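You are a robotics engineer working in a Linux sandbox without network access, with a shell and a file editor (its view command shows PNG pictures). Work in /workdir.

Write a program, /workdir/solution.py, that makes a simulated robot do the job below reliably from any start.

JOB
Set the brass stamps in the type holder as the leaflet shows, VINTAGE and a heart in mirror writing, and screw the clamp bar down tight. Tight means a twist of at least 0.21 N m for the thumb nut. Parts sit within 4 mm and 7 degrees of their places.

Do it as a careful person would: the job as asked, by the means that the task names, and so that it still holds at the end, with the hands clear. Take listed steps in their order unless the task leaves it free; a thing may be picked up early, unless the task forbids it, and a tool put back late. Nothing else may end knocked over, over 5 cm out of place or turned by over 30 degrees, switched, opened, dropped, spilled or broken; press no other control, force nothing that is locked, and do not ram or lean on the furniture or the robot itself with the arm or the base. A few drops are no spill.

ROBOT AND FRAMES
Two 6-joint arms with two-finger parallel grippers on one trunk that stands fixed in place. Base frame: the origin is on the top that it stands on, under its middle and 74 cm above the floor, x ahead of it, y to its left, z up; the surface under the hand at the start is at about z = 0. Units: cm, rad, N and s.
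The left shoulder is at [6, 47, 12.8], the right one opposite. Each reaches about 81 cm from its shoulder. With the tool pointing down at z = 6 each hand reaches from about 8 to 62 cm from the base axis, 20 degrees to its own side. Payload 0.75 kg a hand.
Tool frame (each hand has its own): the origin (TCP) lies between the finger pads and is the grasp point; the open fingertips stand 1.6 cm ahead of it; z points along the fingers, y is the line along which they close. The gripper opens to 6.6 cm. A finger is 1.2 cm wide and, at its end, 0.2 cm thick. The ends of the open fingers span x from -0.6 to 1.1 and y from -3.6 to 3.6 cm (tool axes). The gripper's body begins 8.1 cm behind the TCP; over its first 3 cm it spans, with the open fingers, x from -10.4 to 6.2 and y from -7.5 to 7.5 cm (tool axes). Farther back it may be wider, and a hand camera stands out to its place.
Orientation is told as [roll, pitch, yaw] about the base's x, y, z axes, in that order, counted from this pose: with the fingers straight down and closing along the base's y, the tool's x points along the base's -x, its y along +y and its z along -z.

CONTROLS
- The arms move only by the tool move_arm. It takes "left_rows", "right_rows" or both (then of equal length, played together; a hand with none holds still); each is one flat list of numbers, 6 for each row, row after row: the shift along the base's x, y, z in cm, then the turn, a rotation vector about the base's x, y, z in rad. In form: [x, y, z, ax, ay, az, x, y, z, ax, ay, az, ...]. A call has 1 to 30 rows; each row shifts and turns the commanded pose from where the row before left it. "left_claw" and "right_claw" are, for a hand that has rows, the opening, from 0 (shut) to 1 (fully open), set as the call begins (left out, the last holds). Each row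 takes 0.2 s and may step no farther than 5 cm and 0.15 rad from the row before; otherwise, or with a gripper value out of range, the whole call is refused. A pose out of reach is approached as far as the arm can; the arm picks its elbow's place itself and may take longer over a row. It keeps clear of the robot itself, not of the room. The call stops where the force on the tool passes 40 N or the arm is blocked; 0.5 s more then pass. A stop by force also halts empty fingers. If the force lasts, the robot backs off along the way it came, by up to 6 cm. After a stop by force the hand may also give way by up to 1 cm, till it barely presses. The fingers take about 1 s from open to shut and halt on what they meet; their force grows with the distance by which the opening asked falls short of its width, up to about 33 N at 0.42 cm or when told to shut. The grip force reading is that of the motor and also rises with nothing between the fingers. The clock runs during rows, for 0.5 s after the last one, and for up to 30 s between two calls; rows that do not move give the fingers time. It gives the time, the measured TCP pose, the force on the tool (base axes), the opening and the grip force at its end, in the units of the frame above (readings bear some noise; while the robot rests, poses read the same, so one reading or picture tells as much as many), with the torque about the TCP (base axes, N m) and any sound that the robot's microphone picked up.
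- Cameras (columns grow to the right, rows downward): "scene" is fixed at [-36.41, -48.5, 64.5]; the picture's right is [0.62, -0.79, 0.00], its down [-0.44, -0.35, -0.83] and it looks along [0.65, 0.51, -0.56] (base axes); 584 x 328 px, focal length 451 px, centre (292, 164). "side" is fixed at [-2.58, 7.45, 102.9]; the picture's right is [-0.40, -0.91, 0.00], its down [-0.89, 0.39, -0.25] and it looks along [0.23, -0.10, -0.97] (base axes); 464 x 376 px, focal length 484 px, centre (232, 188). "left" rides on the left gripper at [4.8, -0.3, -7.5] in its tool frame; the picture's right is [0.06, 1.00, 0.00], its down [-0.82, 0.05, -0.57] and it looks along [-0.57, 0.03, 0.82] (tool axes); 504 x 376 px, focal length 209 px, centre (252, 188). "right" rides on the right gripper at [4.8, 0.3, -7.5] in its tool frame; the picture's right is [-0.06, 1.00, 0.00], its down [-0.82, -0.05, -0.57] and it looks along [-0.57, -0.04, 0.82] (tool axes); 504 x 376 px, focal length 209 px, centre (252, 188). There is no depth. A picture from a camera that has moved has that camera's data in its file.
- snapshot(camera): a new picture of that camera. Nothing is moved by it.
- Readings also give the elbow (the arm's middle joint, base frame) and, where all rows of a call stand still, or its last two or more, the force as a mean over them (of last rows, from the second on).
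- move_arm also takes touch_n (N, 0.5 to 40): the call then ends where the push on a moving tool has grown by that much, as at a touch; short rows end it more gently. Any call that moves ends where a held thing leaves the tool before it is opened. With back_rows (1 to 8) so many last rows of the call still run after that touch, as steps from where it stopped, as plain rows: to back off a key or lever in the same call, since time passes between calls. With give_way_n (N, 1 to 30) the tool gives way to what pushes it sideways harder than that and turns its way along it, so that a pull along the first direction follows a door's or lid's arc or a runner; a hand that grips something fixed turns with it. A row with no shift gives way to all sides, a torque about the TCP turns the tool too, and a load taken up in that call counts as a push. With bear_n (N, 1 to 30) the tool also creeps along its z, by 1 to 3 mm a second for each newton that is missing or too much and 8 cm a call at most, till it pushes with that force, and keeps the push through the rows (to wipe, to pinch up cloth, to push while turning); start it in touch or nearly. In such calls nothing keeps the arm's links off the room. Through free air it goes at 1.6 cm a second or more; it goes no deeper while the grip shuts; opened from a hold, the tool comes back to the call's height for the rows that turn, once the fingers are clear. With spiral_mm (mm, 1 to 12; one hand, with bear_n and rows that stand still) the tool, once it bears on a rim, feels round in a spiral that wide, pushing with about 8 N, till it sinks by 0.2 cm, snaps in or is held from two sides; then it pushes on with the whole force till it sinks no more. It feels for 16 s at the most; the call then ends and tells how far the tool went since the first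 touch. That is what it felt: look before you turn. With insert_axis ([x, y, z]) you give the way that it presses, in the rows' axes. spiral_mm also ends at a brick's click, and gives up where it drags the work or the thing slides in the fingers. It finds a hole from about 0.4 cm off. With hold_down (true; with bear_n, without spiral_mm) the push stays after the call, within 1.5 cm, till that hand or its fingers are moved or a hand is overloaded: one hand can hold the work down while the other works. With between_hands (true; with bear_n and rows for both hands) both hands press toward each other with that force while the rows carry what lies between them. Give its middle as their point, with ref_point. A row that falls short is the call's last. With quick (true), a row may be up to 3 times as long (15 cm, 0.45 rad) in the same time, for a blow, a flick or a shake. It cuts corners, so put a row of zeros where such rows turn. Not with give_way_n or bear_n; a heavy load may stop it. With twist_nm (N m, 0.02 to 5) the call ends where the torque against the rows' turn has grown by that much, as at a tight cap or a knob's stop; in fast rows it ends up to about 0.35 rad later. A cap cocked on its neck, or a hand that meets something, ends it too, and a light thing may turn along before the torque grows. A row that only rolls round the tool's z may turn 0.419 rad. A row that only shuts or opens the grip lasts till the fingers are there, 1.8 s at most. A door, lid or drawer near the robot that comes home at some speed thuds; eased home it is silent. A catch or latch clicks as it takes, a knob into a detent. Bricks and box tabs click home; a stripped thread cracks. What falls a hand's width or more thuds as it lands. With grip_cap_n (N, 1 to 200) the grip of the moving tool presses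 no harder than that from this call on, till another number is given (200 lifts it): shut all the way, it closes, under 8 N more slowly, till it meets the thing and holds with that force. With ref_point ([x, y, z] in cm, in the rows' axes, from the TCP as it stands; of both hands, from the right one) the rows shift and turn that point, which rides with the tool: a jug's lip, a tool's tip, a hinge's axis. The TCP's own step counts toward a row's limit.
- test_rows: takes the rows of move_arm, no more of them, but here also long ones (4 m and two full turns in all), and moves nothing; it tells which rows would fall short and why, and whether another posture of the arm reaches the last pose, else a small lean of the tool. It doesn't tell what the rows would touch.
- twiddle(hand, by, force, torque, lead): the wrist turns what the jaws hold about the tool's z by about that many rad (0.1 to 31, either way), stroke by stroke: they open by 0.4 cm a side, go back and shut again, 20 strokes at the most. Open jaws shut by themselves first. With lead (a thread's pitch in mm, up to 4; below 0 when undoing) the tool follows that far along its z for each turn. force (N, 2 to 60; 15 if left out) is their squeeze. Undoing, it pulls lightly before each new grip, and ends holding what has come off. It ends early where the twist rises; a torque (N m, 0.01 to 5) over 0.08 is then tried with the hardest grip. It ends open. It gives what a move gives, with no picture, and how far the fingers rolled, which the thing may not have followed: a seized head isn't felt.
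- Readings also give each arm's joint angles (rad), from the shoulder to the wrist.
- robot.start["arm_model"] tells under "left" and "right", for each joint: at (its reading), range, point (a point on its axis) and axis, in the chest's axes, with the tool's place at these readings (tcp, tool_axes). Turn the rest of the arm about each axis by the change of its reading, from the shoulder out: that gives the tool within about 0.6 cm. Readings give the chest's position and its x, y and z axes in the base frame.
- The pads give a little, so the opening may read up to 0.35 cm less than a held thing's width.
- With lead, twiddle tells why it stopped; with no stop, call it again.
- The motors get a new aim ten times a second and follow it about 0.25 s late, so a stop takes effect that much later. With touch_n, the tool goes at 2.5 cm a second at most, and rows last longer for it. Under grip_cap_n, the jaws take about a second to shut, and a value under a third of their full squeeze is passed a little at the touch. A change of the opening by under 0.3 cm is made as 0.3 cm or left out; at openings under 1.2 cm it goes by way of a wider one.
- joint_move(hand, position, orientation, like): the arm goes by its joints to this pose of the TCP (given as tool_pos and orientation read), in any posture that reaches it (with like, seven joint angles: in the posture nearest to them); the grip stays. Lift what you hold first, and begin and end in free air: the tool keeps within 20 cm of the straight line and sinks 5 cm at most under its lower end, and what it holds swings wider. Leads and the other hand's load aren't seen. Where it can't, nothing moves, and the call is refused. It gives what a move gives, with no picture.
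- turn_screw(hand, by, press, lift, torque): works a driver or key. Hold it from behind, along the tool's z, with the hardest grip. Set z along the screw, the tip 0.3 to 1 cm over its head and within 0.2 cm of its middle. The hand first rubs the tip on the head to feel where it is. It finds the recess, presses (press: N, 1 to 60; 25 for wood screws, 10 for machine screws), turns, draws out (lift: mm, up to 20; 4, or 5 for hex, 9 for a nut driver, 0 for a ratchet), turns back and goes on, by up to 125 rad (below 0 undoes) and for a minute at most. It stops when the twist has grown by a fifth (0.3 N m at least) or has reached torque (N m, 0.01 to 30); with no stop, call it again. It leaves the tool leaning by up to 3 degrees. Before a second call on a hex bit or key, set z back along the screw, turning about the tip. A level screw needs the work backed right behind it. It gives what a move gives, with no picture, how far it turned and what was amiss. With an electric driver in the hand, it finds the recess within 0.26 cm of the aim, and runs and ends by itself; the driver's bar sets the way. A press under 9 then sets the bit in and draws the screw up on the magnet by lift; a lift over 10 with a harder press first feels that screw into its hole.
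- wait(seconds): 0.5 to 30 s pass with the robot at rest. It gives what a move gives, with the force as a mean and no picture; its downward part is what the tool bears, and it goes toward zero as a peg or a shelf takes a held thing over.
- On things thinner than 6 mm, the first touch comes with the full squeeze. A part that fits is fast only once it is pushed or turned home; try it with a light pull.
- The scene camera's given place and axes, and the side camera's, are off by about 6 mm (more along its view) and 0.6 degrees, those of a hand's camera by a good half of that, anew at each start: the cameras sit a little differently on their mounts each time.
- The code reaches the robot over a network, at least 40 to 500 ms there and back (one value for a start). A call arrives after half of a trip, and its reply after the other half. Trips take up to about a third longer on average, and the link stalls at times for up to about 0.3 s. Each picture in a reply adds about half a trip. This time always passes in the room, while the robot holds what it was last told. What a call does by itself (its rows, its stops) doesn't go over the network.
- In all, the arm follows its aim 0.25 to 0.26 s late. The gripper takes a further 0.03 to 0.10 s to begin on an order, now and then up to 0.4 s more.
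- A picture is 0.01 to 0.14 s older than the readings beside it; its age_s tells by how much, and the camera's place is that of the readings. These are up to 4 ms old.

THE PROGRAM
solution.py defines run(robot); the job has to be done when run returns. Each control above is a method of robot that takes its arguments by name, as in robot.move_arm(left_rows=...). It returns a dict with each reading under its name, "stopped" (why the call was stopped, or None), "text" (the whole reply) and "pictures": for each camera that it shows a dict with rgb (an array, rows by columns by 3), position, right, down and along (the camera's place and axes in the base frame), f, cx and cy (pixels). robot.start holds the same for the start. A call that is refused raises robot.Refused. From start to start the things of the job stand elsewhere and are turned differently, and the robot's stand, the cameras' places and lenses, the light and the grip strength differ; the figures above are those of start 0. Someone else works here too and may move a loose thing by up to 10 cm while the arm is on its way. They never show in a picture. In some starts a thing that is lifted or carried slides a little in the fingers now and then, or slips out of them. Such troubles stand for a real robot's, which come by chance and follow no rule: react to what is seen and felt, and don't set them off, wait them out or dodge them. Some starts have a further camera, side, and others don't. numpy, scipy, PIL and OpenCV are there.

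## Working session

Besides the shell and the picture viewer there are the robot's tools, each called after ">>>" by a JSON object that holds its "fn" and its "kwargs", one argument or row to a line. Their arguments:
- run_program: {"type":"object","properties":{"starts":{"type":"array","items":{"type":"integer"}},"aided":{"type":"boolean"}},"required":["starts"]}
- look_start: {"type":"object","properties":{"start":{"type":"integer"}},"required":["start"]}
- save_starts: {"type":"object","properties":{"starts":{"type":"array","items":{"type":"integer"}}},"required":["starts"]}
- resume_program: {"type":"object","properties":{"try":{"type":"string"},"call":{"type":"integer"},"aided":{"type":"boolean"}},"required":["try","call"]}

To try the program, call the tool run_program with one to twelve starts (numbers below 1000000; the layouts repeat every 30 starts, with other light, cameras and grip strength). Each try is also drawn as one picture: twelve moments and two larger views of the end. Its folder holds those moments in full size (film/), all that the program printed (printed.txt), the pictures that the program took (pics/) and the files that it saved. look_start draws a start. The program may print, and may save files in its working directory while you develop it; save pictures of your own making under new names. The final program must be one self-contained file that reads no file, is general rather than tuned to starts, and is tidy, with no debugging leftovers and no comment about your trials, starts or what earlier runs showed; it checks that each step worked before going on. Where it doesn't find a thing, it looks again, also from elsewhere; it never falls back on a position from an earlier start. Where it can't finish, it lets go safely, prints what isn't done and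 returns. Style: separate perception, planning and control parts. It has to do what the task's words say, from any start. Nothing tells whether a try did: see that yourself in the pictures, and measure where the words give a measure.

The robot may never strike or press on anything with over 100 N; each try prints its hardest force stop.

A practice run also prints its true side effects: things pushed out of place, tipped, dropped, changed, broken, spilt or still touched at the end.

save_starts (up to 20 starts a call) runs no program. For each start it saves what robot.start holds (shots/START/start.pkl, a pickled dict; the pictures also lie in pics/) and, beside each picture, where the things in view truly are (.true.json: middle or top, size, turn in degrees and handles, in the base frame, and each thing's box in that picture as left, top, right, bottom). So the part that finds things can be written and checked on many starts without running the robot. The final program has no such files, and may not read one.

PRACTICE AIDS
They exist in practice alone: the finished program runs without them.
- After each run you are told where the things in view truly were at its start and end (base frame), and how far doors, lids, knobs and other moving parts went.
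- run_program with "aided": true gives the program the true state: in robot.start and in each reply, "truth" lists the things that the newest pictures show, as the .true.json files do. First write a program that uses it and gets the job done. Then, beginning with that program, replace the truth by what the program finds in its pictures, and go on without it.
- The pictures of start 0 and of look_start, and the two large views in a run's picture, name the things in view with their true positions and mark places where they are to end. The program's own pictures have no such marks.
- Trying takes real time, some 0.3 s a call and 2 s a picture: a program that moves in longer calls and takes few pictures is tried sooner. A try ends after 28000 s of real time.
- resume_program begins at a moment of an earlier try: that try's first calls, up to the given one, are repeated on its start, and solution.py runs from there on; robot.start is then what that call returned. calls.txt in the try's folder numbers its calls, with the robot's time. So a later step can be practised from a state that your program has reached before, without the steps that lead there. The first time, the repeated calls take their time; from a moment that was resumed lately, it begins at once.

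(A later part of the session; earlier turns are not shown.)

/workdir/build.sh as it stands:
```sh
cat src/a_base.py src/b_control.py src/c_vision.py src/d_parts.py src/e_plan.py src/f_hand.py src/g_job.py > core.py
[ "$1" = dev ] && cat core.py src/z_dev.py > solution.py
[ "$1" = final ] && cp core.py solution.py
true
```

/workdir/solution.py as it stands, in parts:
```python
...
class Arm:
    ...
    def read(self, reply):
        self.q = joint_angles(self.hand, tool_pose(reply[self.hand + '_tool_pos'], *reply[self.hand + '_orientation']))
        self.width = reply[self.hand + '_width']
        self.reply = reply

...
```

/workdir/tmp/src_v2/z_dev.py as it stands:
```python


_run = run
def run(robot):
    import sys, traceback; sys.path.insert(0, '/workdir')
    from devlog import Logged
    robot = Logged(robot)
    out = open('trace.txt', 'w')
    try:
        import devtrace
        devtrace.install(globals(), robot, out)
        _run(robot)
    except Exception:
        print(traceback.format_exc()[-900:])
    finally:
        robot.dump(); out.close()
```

```bash
cd /workdir && sh build.sh final && cp solution.py tmp/final_v3.py && rm -rf tmp/src_v3 && cp -r src tmp/src_v3 && wc -l solution.py && awk 'length>120' solution.py; grep -nE "open\(|pickle|truth|import |print\(|sleep" solution.py; grep -niE "trial|start [0-9]|earlier run|TODO|debug" solution.py; ./py - <<'E'
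import ast,re,collections
src=open('/workdir/solution.py').read(); t=ast.parse(src)
names=[n.name for n in ast.walk(t) if isinstance(n,(ast.FunctionDef,ast.ClassDef))]
for n in t.body:
    if isinstance(n,ast.Assign): names+=[x.id for tg in n.targets for x in ast.walk(tg) if isinstance(x,ast.Name)]
print('unused:',[n for n in names if len(re.findall(r'\b'+n+r'\b',src))<2])
print('dups:',[n for n,c in collections.Counter(n.name for n in t.body if isinstance(n,(ast.FunctionDef,ast.ClassDef))).items() if c>1])
E
grep -n "#" solution.py | grep -v -- "-----" | cut -c1-150
```

```text
2074 solution.py
6:import collections
7:import copy
8:import itertools
9:import math
11:import cv2
12:import numpy as np
1014:    def is_open(self, name):
1145:            if score > (least if self.is_open(name) else 0.95) and apart and self.bears(name, frame):
1186:                for name in HALF if self.is_open(name) and (name == 'bar') == blue and (close or name == 'nut')]
2054:                print('Setback:', trouble)
2063:                    print('Setback:', trouble)
2066:        print('Not done: ' + '; '.join(undone) if undone else 'Done: the line is set and the clamp is tight.')
unused: ['run']
dups: []
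15:# Geometry
135:# Control
246:# Perception: pictures and edge models
253:# Corners of one finger (x, y outward from its pad, z) in the tool frame.
404:# Perception: board, holder and the arms' true poses
407:# The board's frame lies on the mat, x along its length. The holder's frame lies on the mat under
408:# its middle, x toward the stop and y toward the top of the letters.
522:            # The readings are off by degrees in direction, but only by millimetres in place.
602:# Perception: the loose parts
605:# A part's frame lies in its middle. A stamp's letter faces +z, its top toward +y; the bar's nose is at +x.
612:# Half the width of each mirrored letter, and the middle lines of its strokes.
926:# The leaflet's frame lies in the middle of its foot, z up along the sheet and x into it.
954:        # The closing fingers centre the part and turn it square to their pads.
974:        # A part slides out of the fingers; it comes farther into them only by tipping.
991:        self.guessed = set()  # stamps that were told by their shape alone
992:        self.last_seen = {}  # where parts have gone missing
993:        self.unknown = []  # places where something lies that has no name yet
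1081:        # Right over the holder, a picture counts for much more than what was known before.
1207:# Planning: reach, clearance and paths
1228:# Spheres (x, y, z, radius) that cover the gripper's body, its camera and the wrist.
1332:# Planning: grasps, and the way of each part to its seat
1342:# A grasp is the tool's pose in the part's frame, and the width that it spans.
1344:# The hand takes the part at `frame`, to its seat or, if there is a target, to that pose on the table.
1356:# For long strokes the nut lies on the wrist's axis. In the middle of the pads it takes more twist.
1495:            # A part that is let go a little short of level falls into place by itself.
1560:# Control: an arm guided by its camera
1654:# The job
1657:# Tool poses (x, y toward the hand's own side, z, pitch, yaw) from which a hand sees its half of the table.
1663:# Twists in N m. Each time the fingers have slipped on the nut, less margin over TIGHT is asked for.
1676:    # Looking
1775:    # Moving parts
1812:        # A part that touches down early at a second place too just sits lower in the fingers than it seemed to.
1902:    # The nut
1936:        # From here on the nut belongs to the holder: lifting it could lift that too.
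1955:                # That is far enough for slipping pads to pass a whole ridge of the knurl.
1960:        # Fingertips that have sunk to the bar may have felt that rather than the nut.
2001:    # The whole
2007:        # Each picture is taken relative to the holder as it shows there, which cancels the arm's errors.
```

>>> {"fn": "run_program", "kwargs": {
  "starts": [470,471,472,473,474,475,476,477,478,479,480,481]
}}

```text
start 470: the program ran to its end; ended at 1101 s after 559 calls; force stops 0; side effects: none; picture: runs/043_start470/film.png
truly, at the start (base frame, cm): type holder middle [31.0, 0.5, 2.6], turned -90.0 degrees; letter v stamp middle [38.3, 0.8, 2.3], turned 34.0 degrees; letter i stamp middle [45.7, -37.1, 0.6], turned 177.0 degrees; letter n stamp middle [26.8, -22.7, 2.3], turned 72.0 degrees; letter t stamp middle [45.0, -22.9, 2.3], turned 61.0 degrees; letter a stamp middle [33.2, -35.9, 1.1], turned -66.0 degrees; letter g stamp middle [37.6, -15.8, 2.3], turned 60.0 degrees; letter e stamp middle [21.8, -11.1, 2.3], turned -151.0 degrees; heart stamp middle [42.8, -5.8, 2.3], turned 174.0 degrees; blue clamp bar middle [46.2, 28.4, 1.5], turned -56.0 degrees; thumb nut middle [20.8, -1.1, 1.7], turned -73.0 degrees; letter h stamp middle [42.5, 9.0, 2.3], turned -90.0 degrees; type board middle [34.0, -3.0, 0.6], turned -90.0 degrees; letter l stamp middle [42.5, -14.5, 2.3], turned -94.0 degrees; leaflet middle [58.5, -3.0, 13.3], turned -90.0 degrees
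truly, at the end (base frame, cm): type holder middle [31.0, 0.4, 2.6], turned -90.0 degrees; letter v stamp middle [31.0, -13.5, 3.7], turned -90.0 degrees; letter i stamp middle [30.9, -11.9, 3.7], turned -90.0 degrees; letter n stamp middle [31.0, -10.4, 3.7], turned -90.0 degrees; letter t stamp middle [31.0, -8.6, 3.7], turned -90.0 degrees; letter a stamp middle [31.0, -6.7, 3.7], turned -90.0 degrees; letter g stamp middle [31.0, -4.5, 3.7], turned -90.0 degrees; letter e stamp middle [31.0, -2.6, 3.7], turned -90.0 degrees; heart stamp middle [31.0, -0.5, 3.7], turned -90.0 degrees; blue clamp bar middle [31.0, 4.5, 3.0], turned -90.0 degrees; thumb nut middle [31.0, 5.9, 4.1], turned -151.0 degrees; letter l stamp middle [42.5, -14.5, 2.3], turned -94.0 degrees; letter h stamp middle [42.5, 9.0, 2.3], turned -90.0 degrees
Setback: the left arm was stopped: stopped in row 5 (left hand): the held thing left the tool; the commanded pose is now the measured one
Done: the line is set and the clamp is tight.

start 471: the program ran to its end; ended at 956 s after 552 calls; force stops 0; side effects: none; picture: runs/043_start471/film.png
truly, at the start (base frame, cm): type holder middle [30.5, 6.6, 2.6], turned -89.0 degrees; letter v stamp middle [37.7, -17.6, 2.3], turned 91.0 degrees; letter i stamp middle [24.8, -20.0, 2.3], turned 107.0 degrees; letter n stamp middle [41.7, -20.3, 2.3], turned 53.0 degrees; letter t stamp middle [46.4, -7.8, 2.3], turned -176.0 degrees; letter a stamp middle [24.9, -11.2, 2.3], turned 108.0 degrees; letter g stamp middle [42.0, -2.3, 2.3], turned 35.0 degrees; letter e stamp middle [24.5, -2.8, 2.3], turned -64.0 degrees; heart stamp middle [37.6, -6.9, 2.3], turned 13.0 degrees; blue clamp bar middle [32.7, 30.5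, 1.6], turned -68.0 degrees; thumb nut middle [47.7, 32.8, 1.5], turned 90.0 degrees; letter l stamp middle [42.2, -8.3, 2.3], turned -94.0 degrees; type board middle [33.6, 3.1, 0.6], turned -89.0 degrees; letter h stamp middle [41.9, 15.2, 2.3], turned -89.0 degrees; leaflet middle [58.5, 2.0, 13.3], turned -90.0 degrees
truly, at the end (base frame, cm): type holder middle [30.5, 6.6, 2.6], turned -89.0 degrees; letter v stamp middle [30.6, -7.4, 3.7], turned -89.0 degrees; letter i stamp middle [30.6, -5.8, 3.7], turned -89.0 degrees; letter n stamp middle [30.6, -4.2, 3.7], turned -89.0 degrees; letter t stamp middle [30.6, -2.5, 3.7], turned -89.0 degrees; letter a stamp middle [30.6, -0.5, 3.7], turned -89.0 degrees; letter g stamp middle [30.6, 1.7, 3.7], turned -89.0 degrees; letter e stamp middle [30.6, 3.6, 3.7], turned -89.0 degrees; heart stamp middle [30.6, 5.6, 3.7], turned -89.0 degrees; blue clamp bar middle [30.5, 10.6, 3.0], turned -90.0 degrees; thumb nut middle [30.5, 12.1, 4.1], turned -86.0 degrees; letter h stamp middle [41.9, 15.2, 2.3], turned -89.0 degrees; letter l stamp middle [42.2, -8.3, 2.3], turned -94.0 degrees
Setback: heart is not where it was
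Done: the line is set and the clamp is tight.

start 472: the program ran to its end; ended at 863 s after 456 calls; force stops 0; side effects: none; picture: runs/043_start472/film.png
truly, at the start (base frame, cm): type holder middle [24.3, 1.8, 2.6], turned -90.0 degrees; letter v stamp middle [33.2, 4.4, 2.3], turned -126.0 degrees; letter i stamp middle [17.2, -3.9, 2.3], turned -79.0 degrees; letter n stamp middle [30.9, -24.9, 2.3], turned -107.0 degrees; letter t stamp middle [38.0, 0.8, 2.3], turned 141.0 degrees; letter a stamp middle [17.7, 5.3, 2.3], turned -81.0 degrees; letter g stamp middle [36.0, -23.4, 2.3], turned -117.0 degrees; letter e stamp middle [18.6, -20.2, 2.3], turned 69.0 degrees; heart stamp middle [32.6, -1.2, 2.3], turned -62.0 degrees; blue clamp bar middle [35.4, 20.8, 1.6], turned -86.0 degrees; thumb nut middle [40.1, 24.9, 1.7], turned -81.0 degrees; letter l stamp middle [35.7, -13.2, 2.3], turned -95.0 degrees; letter h stamp middle [35.8, 10.3, 2.3], turned -90.0 degrees; type board middle [27.2, -1.7, 0.6], turned -90.0 degrees; leaflet middle [53.1, -6.1, 13.3], turned -89.0 degrees
truly, at the end (base frame, cm): type holder middle [24.3, 1.8, 2.6], turned -91.0 degrees; letter v stamp middle [24.1, -12.2, 3.7], turned -91.0 degrees; letter i stamp middle [24.2, -10.6, 3.7], turned 89.0 degrees; letter n stamp middle [24.2, -9.1, 3.7], turned 89.0 degrees; letter t stamp middle [24.2, -7.3, 3.7], turned -91.0 degrees; letter a stamp middle [24.2, -5.4, 3.7], turned -91.0 degrees; letter g stamp middle [24.3, -3.2, 3.7], turned -91.0 degrees; letter e stamp middle [24.3, -1.2, 3.7], turned -91.0 degrees; heart stamp middle [24.3, 0.8, 3.7], turned -91.0 degrees; blue clamp bar middle [24.3, 5.8, 3.0], turned -90.0 degrees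; thumb nut middle [24.4, 7.3, 4.1], turned 143.0 degrees; letter l stamp middle [35.7, -13.3, 2.3], turned -95.0 degrees; letter h stamp middle [35.9, 10.2, 2.3], turned -90.0 degrees; leaflet middle [39.9, 84.0, 13.3], turned -90.0 degrees
Done: the line is set and the clamp is tight.

start 473: the program ran to its end; ended at 807 s after 399 calls; force stops 0; side effects: none; picture: runs/043_start473/film.png
truly, at the start (base frame, cm): type holder middle [20.1, -3.2, 2.6], turned 114.0 degrees; letter v stamp middle [35.3, -0.5, 2.3], turned 86.0 degrees; letter i stamp middle [32.2, -27.7, 2.3], turned -15.0 degrees; letter n stamp middle [15.1, -30.4, 2.3], turned 157.0 degrees; letter t stamp middle [32.7, 6.9, 2.3], turned -123.0 degrees; letter a stamp middle [27.7, -41.6, 1.1], turned 12.0 degrees; letter g stamp middle [41.2, -23.8, 2.3], turned 102.0 degrees; letter e stamp middle [19.0, -22.2, 2.3], turned 146.0 degrees; heart stamp middle [34.3, -10.6, 2.3], turned -174.0 degrees; blue clamp bar middle [33.6, 17.8, 1.6], turned -151.0 degrees; thumb nut middle [23.0, 21.4, 1.7], turned 69.0 degrees; letter h stamp middle [37.5, 4.0, 2.3], turned -90.0 degrees; letter l stamp middle [37.5, -19.5, 2.3], turned -94.0 degrees; type board middle [29.0, -8.0, 0.6], turned -90.0 degrees; leaflet middle [54.2, -9.6, 13.3], turned -92.0 degrees
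truly, at the end (base frame, cm): type holder middle [20.1, -3.2, 2.6], turned 114.0 degrees; letter v stamp middle [14.5, 9.7, 3.7], turned 113.0 degrees; letter i stamp middle [15.1, 8.2, 3.7], turned -67.0 degrees; letter n stamp middle [15.7, 6.8, 3.7], turned 113.0 degrees; letter t stamp middle [16.5, 5.2, 3.7], turned 113.0 degrees; letter a stamp middle [20.4, -43.4, 1.1], turned 24.0 degrees; letter g stamp middle [41.2, -23.8, 2.3], turned 102.0 degrees; letter e stamp middle [19.0, -22.2, 2.3], turned 146.0 degrees; heart stamp middle [34.3, -10.6, 2.3], turned -174.0 degrees; blue clamp bar middle [33.6, 17.8, 1.6], turned -151.0 degrees; thumb nut middle [23.0, 21.4, 1.7], turned 69.0 degrees; letter l stamp middle [37.5, -19.5, 2.3], turned -94.0 degrees; type board middle [29.0, -8.0, 0.6], turned -90.0 degrees
Setback: not found: A
Setback: no way was found to grip A
Setback: no way was found to grip A
Setback: no way was found to grip A
Setback: no way was found to grip A
Setback: no way was found to grip A
Setback: no way was found to grip A
Setback: no way was found to grip A
Setback: no way was found to grip A
Setback: no way was found to grip A
Setback: no way was found to grip A
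Setback: no way was found to grip A
Setback: no way was found to grip A
Setback: no way was found to grip A
Setback: no way was found to grip A
Setback: no way was found to grip A
Setback: no way was found to grip A
Setback: no way was found to grip A
Setback: no way was found to grip A
Setback: no way was found to grip A
Not done: A is not in its place; G is not in its place; E is not in its place; heart is not in its place; bar is not in its place; nut is not in its place; the nut is not tight

start 474: the program ran to its end; ended at 781 s after 463 calls; force stops 0; side effects: none; picture: runs/043_start474/film.png
truly, at the start (base frame, cm): type holder middle [26.0, 5.5, 2.6], turned -90.0 degrees; letter v stamp middle [33.0, -4.0, 2.3], turned -29.0 degrees; letter i stamp middle [18.8, -24.0, 2.3], turned 21.0 degrees; letter n stamp middle [19.5, -14.3, 2.3], turned 151.0 degrees; letter t stamp middle [40.1, -16.8, 2.3], turned 130.0 degrees; letter a stamp middle [26.3, -27.8, 2.3], turned -154.0 degrees; letter g stamp middle [33.8, -11.9, 2.3], turned 84.0 degrees; letter e stamp middle [23.8, -22.4, 2.3], turned 76.0 degrees; heart stamp middle [39.5, 3.8, 2.3], turned 3.0 degrees; blue clamp bar middle [26.6, 32.6, 1.6], turned 9.0 degrees; thumb nut middle [26.4, 27.6, 1.7], turned -5.0 degrees; letter h stamp middle [37.5, 14.0, 2.3], turned -90.0 degrees; type board middle [29.0, 2.0, 0.6], turned -90.0 degrees; letter l stamp middle [37.5, -9.5, 2.3], turned -94.0 degrees; leaflet middle [54.1, 3.7, 13.3], turned -91.0 degrees
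truly, at the end (base frame, cm): type holder middle [26.0, 5.5, 2.6], turned -90.0 degrees; letter v stamp middle [26.0, -8.5, 3.7], turned -90.0 degrees; letter i stamp middle [26.0, -6.9, 3.7], turned -90.0 degrees; letter n stamp middle [26.0, -5.4, 3.7], turned -90.0 degrees; letter t stamp middle [26.0, -3.6, 3.7], turned -90.0 degrees; letter a stamp middle [26.0, -1.7, 3.7], turned -90.0 degrees; letter g stamp middle [26.0, 0.5, 3.7], turned -90.0 degrees; letter e stamp middle [26.0, 2.4, 3.7], turned -90.0 degrees; heart stamp middle [26.0, 4.6, 3.7], turned -90.0 degrees; blue clamp bar middle [26.0, 9.5, 3.0], turned -90.0 degrees; thumb nut middle [26.0, 10.9, 4.1], turned -122.0 degrees; letter h stamp middle [37.5, 14.0, 2.3], turned -90.0 degrees; letter l stamp middle [37.5, -9.5, 2.3], turned -94.0 degrees
Setback: the fingers met something on the way to heart
Done: the line is set and the clamp is tight.

start 475: the program ran to its end; ended at 1360 s after 694 calls; force stops 0; side effects: none; picture: runs/043_start475/film.png
truly, at the start (base frame, cm): type holder middle [31.0, 10.5, 2.6], turned -90.0 degrees; letter v stamp middle [45.2, 12.7, 2.3], turned -10.0 degrees; letter i stamp middle [23.9, -6.9, 2.3], turned -61.0 degrees; letter n stamp middle [25.9, -23.2, 2.3], turned 165.0 degrees; letter t stamp middle [46.2, 23.4, 2.3], turned 94.0 degrees; letter a stamp middle [20.8, -0.5, 2.3], turned 45.0 degrees; letter g stamp middle [38.4, 13.3, 2.3], turned 46.0 degrees; letter e stamp middle [22.9, 8.0, 2.3], turned 77.0 degrees; heart stamp middle [38.1, -4.5, 2.3], turned 28.0 degrees; blue clamp bar middle [44.8, 37.1, 1.6], turned 82.0 degrees; thumb nut middle [42.2, 30.0, 1.7], turned -80.0 degrees; letter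 l stamp middle [42.5, -4.5, 2.3], turned -94.0 degrees; type board middle [34.0, 7.0, 0.6], turned -90.0 degrees; leaflet middle [59.0, 6.8, 13.3], turned -91.0 degrees; letter h stamp middle [42.5, 19.0, 2.3], turned -90.0 degrees
truly, at the end (base frame, cm): type holder middle [31.0, 10.5, 2.6], turned -90.0 degrees; letter v stamp middle [31.0, -3.5, 3.7], turned -90.0 degrees; letter i stamp middle [31.0, -1.9, 3.7], turned -90.0 degrees; letter n stamp middle [31.0, -0.4, 3.7], turned 90.0 degrees; letter t stamp middle [31.0, 1.4, 3.7], turned -90.0 degrees; letter a stamp middle [31.0, 3.3, 3.7], turned -90.0 degrees; letter g stamp middle [31.0, 5.5, 3.7], turned -90.0 degrees; letter e stamp middle [31.0, 7.5, 3.7], turned -90.0 degrees; heart stamp middle [31.0, 9.5, 3.7], turned -90.0 degrees; blue clamp bar middle [31.0, 14.6, 3.0], turned -90.0 degrees; thumb nut middle [31.0, 16.0, 4.1], turned 158.0 degrees; letter h stamp middle [42.5, 19.0, 2.3], turned -90.0 degrees; type board middle [34.0, 7.0, 0.6], turned -90.0 degrees
Setback: the right arm was stopped: stopped in row 4 (right hand): the held thing left the tool; the commanded pose is now the measured one
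Setback: the left arm was stopped: stopped in row 14 (left hand): the held thing left the tool; the commanded pose is now the measured one
Setback: heart is not where it was
Setback: not found: heart
Done: the line is set and the clamp is tight.

start 476: the program ran to its end; ended at 1029 s after 646 calls; force stops 0; side effects: none; picture: runs/043_start476/film.png
truly, at the start (base frame, cm): type holder middle [21.0, 0.5, 2.6], turned -90.0 degrees; letter v stamp middle [28.4, -14.8, 2.3], turned 54.0 degrees; letter i stamp middle [14.7, -11.8, 2.3], turned 16.0 degrees; letter n stamp middle [27.5, -10.2, 2.3], turned -114.0 degrees; letter t stamp middle [33.6, 3.1, 2.3], turned -93.0 degrees; letter a stamp middle [14.2, -31.6, 2.3], turned -23.0 degrees; letter g stamp middle [33.5, -21.8, 2.3], turned 61.0 degrees; letter e stamp middle [38.9, -31.2, 1.2], turned -176.0 degrees; heart stamp middle [28.7, -21.9, 2.3], turned 17.0 degrees; blue clamp bar middle [31.2, 22.5, 1.6], turned -105.0 degrees; thumb nut middle [24.9, 25.9, 1.7], turned -102.0 degrees; letter h stamp middle [32.5, 9.0, 2.3], turned -90.0 degrees; leaflet middle [49.0, -1.6, 13.3], turned -91.0 degrees; type board middle [24.0, -3.0, 0.6], turned -90.0 degrees; letter l stamp middle [32.5, -14.5, 2.3], turned -94.0 degrees
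truly, at the end (base frame, cm): type holder middle [20.9, 0.6, 2.6], turned -90.0 degrees; letter v stamp middle [21.0, -13.4, 3.7], turned -90.0 degrees; letter i stamp middle [20.9, -11.8, 3.7], turned 90.0 degrees; letter n stamp middle [21.0, -10.2, 3.7], turned -90.0 degrees; letter t stamp middle [21.0, -8.5, 3.7], turned -90.0 degrees; letter a stamp middle [20.9, -6.5, 3.7], turned -90.0 degrees; letter g stamp middle [21.0, -4.3, 3.7], turned -90.0 degrees; letter e stamp middle [21.0, -2.4, 3.7], turned -90.0 degrees; heart stamp middle [20.9, -0.4, 3.7], turned -90.0 degrees; blue clamp bar middle [20.9, 4.6, 3.0], turned -90.0 degrees; thumb nut middle [20.9, 6.1, 4.1], turned 140.0 degrees; letter l stamp middle [32.5, -14.5, 2.3], turned -94.0 degrees; leaflet middle [34.9, 84.0, 13.3], turned -90.0 degrees; letter h stamp middle [32.5, 9.0, 2.3], turned -90.0 degrees
Setback: the right arm was stopped: stopped in row 4 (right hand): the held thing left the tool; the commanded pose is now the measured one
Setback: the right arm was stopped: stopped in row 1 (right hand): the held thing left the tool; the commanded pose is now the measured one
Setback: the right arm was stopped: stopped in row 4 (right hand): the held thing left the tool; the commanded pose is now the measured one
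Setback: T is not where it was
Done: the line is set and the clamp is tight.

start 477: the program ran to its end; ended at 1016 s after 601 calls; force stops 0; side effects: none; picture: runs/043_start477/film.png
truly, at the start (base frame, cm): type holder middle [17.0, -15.3, 2.6], turned 88.0 degrees; letter v stamp middle [36.3, 3.6, 2.3], turned -176.0 degrees; letter i stamp middle [28.3, -18.5, 2.3], turned -157.0 degrees; letter n stamp middle [38.0, -21.1, 2.3], turned -136.0 degrees; letter t stamp middle [40.6, -4.7, 2.3], turned 47.0 degrees; letter a stamp middle [16.6, 4.4, 2.3], turned 69.0 degrees; letter g stamp middle [33.1, -15.7, 2.3], turned -47.0 degrees; letter e stamp middle [26.9, -25.2, 2.3], turned -84.0 degrees; heart stamp middle [32.5, 22.8, 2.3], turned -64.0 degrees; blue clamp bar middle [34.5, 29.8, 1.6], turned -133.0 degrees; thumb nut middle [28.7, 8.0, 1.7], turned -147.0 degrees; letter h stamp middle [37.5, 14.0, 2.3], turned -90.0 degrees; type board middle [29.0, 2.0, 0.6], turned -90.0 degrees; leaflet middle [54.0, 0.5, 13.3], turned -89.0 degrees; letter l stamp middle [37.5, -9.5, 2.3], turned -94.0 degrees
truly, at the end (base frame, cm): type holder middle [17.1, -15.3, 2.6], turned 88.0 degrees; letter v stamp middle [17.6, -1.3, 3.7], turned 88.0 degrees; letter i stamp middle [17.6, -2.9, 3.7], turned -92.0 degrees; letter n stamp middle [17.5, -4.4, 3.7], turned -92.0 degrees; letter t stamp middle [17.4, -6.2, 3.7], turned 88.0 degrees; letter a stamp middle [17.4, -8.1, 3.7], turned 88.0 degrees; letter g stamp middle [17.3, -10.4, 3.7], turned 88.0 degrees; letter e stamp middle [17.2, -12.3, 3.7], turned 88.0 degrees; heart stamp middle [17.1, -14.3, 3.7], turned 88.0 degrees; blue clamp bar middle [16.9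, -19.4, 3.0], turned 88.0 degrees; thumb nut middle [16.8, -20.8, 4.1], turned 117.0 degrees; letter h stamp middle [37.5, 14.0, 2.3], turned -90.0 degrees; letter l stamp middle [37.5, -9.5, 2.3], turned -94.0 degrees
Setback: the left arm was stopped: stopped in row 7 (left hand): the held thing left the tool; the commanded pose is now the measured one
Done: the line is set and the clamp is tight.

start 478: the program ran to its end; ended at 1080 s after 576 calls; force stops 0; side effects: none; picture: runs/043_start478/film.png
truly, at the start (base frame, cm): type holder middle [21.0, 0.5, 2.6], turned -90.0 degrees; letter v stamp middle [36.1, 1.2, 2.3], turned 115.0 degrees; letter i stamp middle [12.0, -25.4, 2.3], turned -127.0 degrees; letter n stamp middle [11.9, -8.2, 2.3], turned -156.0 degrees; letter t stamp middle [36.3, -12.8, 2.3], turned -176.0 degrees; letter a stamp middle [23.5, -19.6, 2.3], turned 82.0 degrees; letter g stamp middle [28.1, -10.8, 2.3], turned -105.0 degrees; letter e stamp middle [34.4, -33.0, 2.3], turned 85.0 degrees; heart stamp middle [33.1, -20.9, 2.3], turned -15.0 degrees; blue clamp bar middle [33.8, 25.4, 1.6], turned 100.0 degrees; thumb nut middle [14.8, 8.7, 1.7], turned -6.0 degrees; letter l stamp middle [32.5, -14.5, 2.3], turned -94.0 degrees; leaflet middle [49.3, -4.4, 13.3], turned -88.0 degrees; type board middle [24.0, -3.0, 0.6], turned -90.0 degrees; leaflet middle [34.9, 84.0, 13.3], turned -90.0 degrees; letter h stamp middle [32.5, 9.0, 2.3], turned -90.0 degrees
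truly, at the end (base frame, cm): type holder middle [21.0, 0.5, 2.6], turned -90.0 degrees; letter v stamp middle [21.0, -13.5, 3.7], turned -90.0 degrees; letter i stamp middle [21.0, -11.9, 3.7], turned 90.0 degrees; letter n stamp middle [21.0, -10.4, 3.7], turned -90.0 degrees; letter t stamp middle [21.0, -8.6, 3.7], turned -90.0 degrees; letter a stamp middle [21.0, -6.7, 3.7], turned -90.0 degrees; letter g stamp middle [21.0, -4.5, 3.7], turned -90.0 degrees; letter e stamp middle [21.0, -2.5, 3.7], turned -90.0 degrees; heart stamp middle [21.0, -0.5, 3.7], turned -90.0 degrees; blue clamp bar middle [21.0, 4.6, 3.0], turned -90.0 degrees; thumb nut middle [21.0, 6.0, 4.1], turned 131.0 degrees; letter l stamp middle [32.5, -14.5, 2.3], turned -94.0 degrees; leaflet middle [34.9, 84.0, 13.3], turned -90.0 degrees; letter h stamp middle [32.5, 9.0, 2.3], turned -90.0 degrees
Setback: the right arm was stopped: stopped in row 1 (right hand): the held thing left the tool; the commanded pose is now the measured one
Done: the line is set and the clamp is tight.

start 479: the program ran to its end; ended at 885 s after 472 calls; force stops 0; side effects: none; picture: runs/043_start479/film.png
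truly, at the start (base frame, cm): type holder middle [26.0, 5.5, 2.6], turned -90.0 degrees; letter v stamp middle [33.0, 4.5, 2.3], turned 14.0 degrees; letter i stamp middle [32.2, -27.4, 2.3], turned 10.0 degrees; letter n stamp middle [31.8, -18.8, 2.3], turned 145.0 degrees; letter t stamp middle [37.9, 9.0, 2.3], turned 83.0 degrees; letter a stamp middle [15.5, -10.8, 2.3], turned -113.0 degrees; letter g stamp middle [37.7, -16.2, 2.3], turned -1.0 degrees; letter e stamp middle [19.5, -6.2, 2.3], turned 101.0 degrees; heart stamp middle [37.4, -4.3, 2.3], turned 72.0 degrees; blue clamp bar middle [26.1, 33.6, 1.4], turned 13.0 degrees; thumb nut middle [43.7, 31.8, 1.4], turned -114.0 degrees; letter h stamp middle [37.5, 14.0, 2.3], turned -90.0 degrees; letter l stamp middle [37.5, -9.5, 2.3], turned -94.0 degrees; type board middle [29.0, 2.0, 0.6], turned -90.0 degrees; leaflet middle [53.5, 2.0, 13.3], turned -90.0 degrees
truly, at the end (base frame, cm): type holder middle [26.1, 5.5, 2.6], turned -90.0 degrees; letter v stamp middle [26.0, -8.5, 3.7], turned -90.0 degrees; letter i stamp middle [26.0, -6.9, 3.7], turned -90.0 degrees; letter n stamp middle [26.0, -5.4, 3.7], turned 90.0 degrees; letter t stamp middle [26.0, -3.6, 3.7], turned -90.0 degrees; letter a stamp middle [26.0, -1.7, 3.7], turned -90.0 degrees; letter g stamp middle [26.0, 0.5, 3.7], turned -90.0 degrees; letter e stamp middle [26.0, 2.5, 3.7], turned -90.0 degrees; heart stamp middle [26.1, 4.5, 3.7], turned -90.0 degrees; blue clamp bar middle [26.0, 9.6, 3.0], turned -90.0 degrees; thumb nut middle [26.1, 11.0, 4.1], turned 29.0 degrees; letter h stamp middle [37.5, 14.0, 2.3], turned -90.0 degrees; letter l stamp middle [37.5, -9.5, 2.3], turned -94.0 degrees
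Setback: the right arm was stopped: stopped in row 4 (right hand): the held thing left the tool; the commanded pose is now the measured one
Done: the line is set and the clamp is tight.

start 480: the program ran to its end; ended at 845 s after 520 calls; force stops 0; side effects: none; picture: runs/043_start480/film.png
truly, at the start (base frame, cm): type holder middle [21.0, 5.5, 2.6], turned -90.0 degrees; letter v stamp middle [29.6, 20.5, 2.3], turned -176.0 degrees; letter i stamp middle [15.6, -21.8, 2.3], turned -9.0 degrees; letter n stamp middle [28.6, -28.8, 2.3], turned 141.0 degrees; letter t stamp middle [34.6, -13.2, 2.3], turned 75.0 degrees; letter a stamp middle [14.6, -3.0, 2.3], turned -165.0 degrees; letter g stamp middle [36.0, -0.4, 2.3], turned -28.0 degrees; letter e stamp middle [16.0, -25.6, 2.3], turned 12.0 degrees; heart stamp middle [28.0, 11.0, 2.3], turned 102.0 degrees; blue clamp bar middle [35.1, 34.0, 1.1], turned 177.0 degrees; thumb nut middle [39.0, 26.9, 1.2], turned -171.0 degrees; letter h stamp middle [32.5, 14.0, 2.3], turned -90.0 degrees; letter l stamp middle [32.5, -9.5, 2.3], turned -94.0 degrees; leaflet middle [48.5, 2.0, 13.3], turned -90.0 degrees; type board middle [24.0, 2.0, 0.6], turned -90.0 degrees
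truly, at the end (base frame, cm): type holder middle [20.9, 5.5, 2.6], turned -90.0 degrees; letter v stamp middle [21.0, -8.5, 3.7], turned -90.0 degrees; letter i stamp middle [21.0, -6.9, 3.7], turned -90.0 degrees; letter n stamp middle [20.9, -5.3, 3.7], turned 90.0 degrees; letter t stamp middle [20.9, -3.6, 3.7], turned -90.0 degrees; letter a stamp middle [20.9, -1.6, 3.7], turned -90.0 degrees; letter g stamp middle [20.9, 0.6, 3.7], turned -90.0 degrees; letter e stamp middle [21.0, 2.5, 3.7], turned -90.0 degrees; heart stamp middle [21.0, 4.5, 3.7], turned -90.0 degrees; blue clamp bar middle [21.0, 9.6, 3.0], turned -90.0 degrees; thumb nut middle [20.9, 11.0, 4.1], turned 13.0 degrees; letter h stamp middle [32.5, 14.0, 2.3], turned -90.0 degrees; letter l stamp middle [32.5, -9.5, 2.3], turned -94.0 degrees
Done: the line is set and the clamp is tight.

start 481: the program ran to its end; ended at 923 s after 541 calls; force stops 0; side effects: none; picture: runs/043_start481/film.png
truly, at the start (base frame, cm): type holder middle [20.1, 0.5, 2.6], turned -89.0 degrees; letter v stamp middle [33.2, 4.6, 2.3], turned 176.0 degrees; letter i stamp middle [17.6, -26.1, 2.3], turned 155.0 degrees; letter n stamp middle [11.3, -12.9, 2.3], turned -68.0 degrees; letter t stamp middle [36.1, -24.4, 2.3], turned 1.0 degrees; letter a stamp middle [16.0, -32.7, 2.3], turned -62.0 degrees; letter g stamp middle [31.7, -24.8, 2.3], turned -72.0 degrees; letter e stamp middle [13.4, -18.7, 2.3], turned 152.0 degrees; heart stamp middle [33.7, -10.8, 2.3], turned -89.0 degrees; blue clamp bar middle [37.3, 24.6, 1.4], turned 68.0 degrees; thumb nut middle [29.4, 29.0, 1.3], turned -40.0 degrees; letter h stamp middle [31.4, 9.2, 2.3], turned -89.0 degrees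; letter l stamp middle [31.9, -14.3, 2.3], turned -93.0 degrees; type board middle [23.1, -3.0, 0.6], turned -89.0 degrees; leaflet middle [48.5, -3.0, 13.3], turned -90.0 degrees
truly, at the end (base frame, cm): type holder middle [20.1, 0.5, 2.6], turned -89.0 degrees; letter v stamp middle [20.4, -13.4, 3.7], turned -89.0 degrees; letter i stamp middle [20.3, -11.8, 3.7], turned 91.0 degrees; letter n stamp middle [20.2, -10.3, 3.7], turned 91.0 degrees; letter t stamp middle [20.3, -8.6, 3.7], turned -89.0 degrees; letter a stamp middle [20.2, -6.6, 3.7], turned -89.0 degrees; letter g stamp middle [20.2, -4.4, 3.7], turned -89.0 degrees; letter e stamp middle [20.1, -2.5, 3.7], turned -89.0 degrees; heart stamp middle [20.1, -0.5, 3.7], turned -89.0 degrees; blue clamp bar middle [20.0, 4.6, 3.0], turned -89.0 degrees; thumb nut middle [20.0, 6.0, 4.1], turned 77.0 degrees; letter l stamp middle [31.9, -14.3, 2.3], turned -93.0 degrees; leaflet middle [34.9, 84.0, 13.3], turned -90.0 degrees; letter h stamp middle [31.4, 9.2, 2.3], turned -89.0 degrees
Setback: the right arm was stopped: stopped in row 4 (right hand): the held thing left the tool; the commanded pose is now the measured one
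Done: the line is set and the clamp is tight.
```

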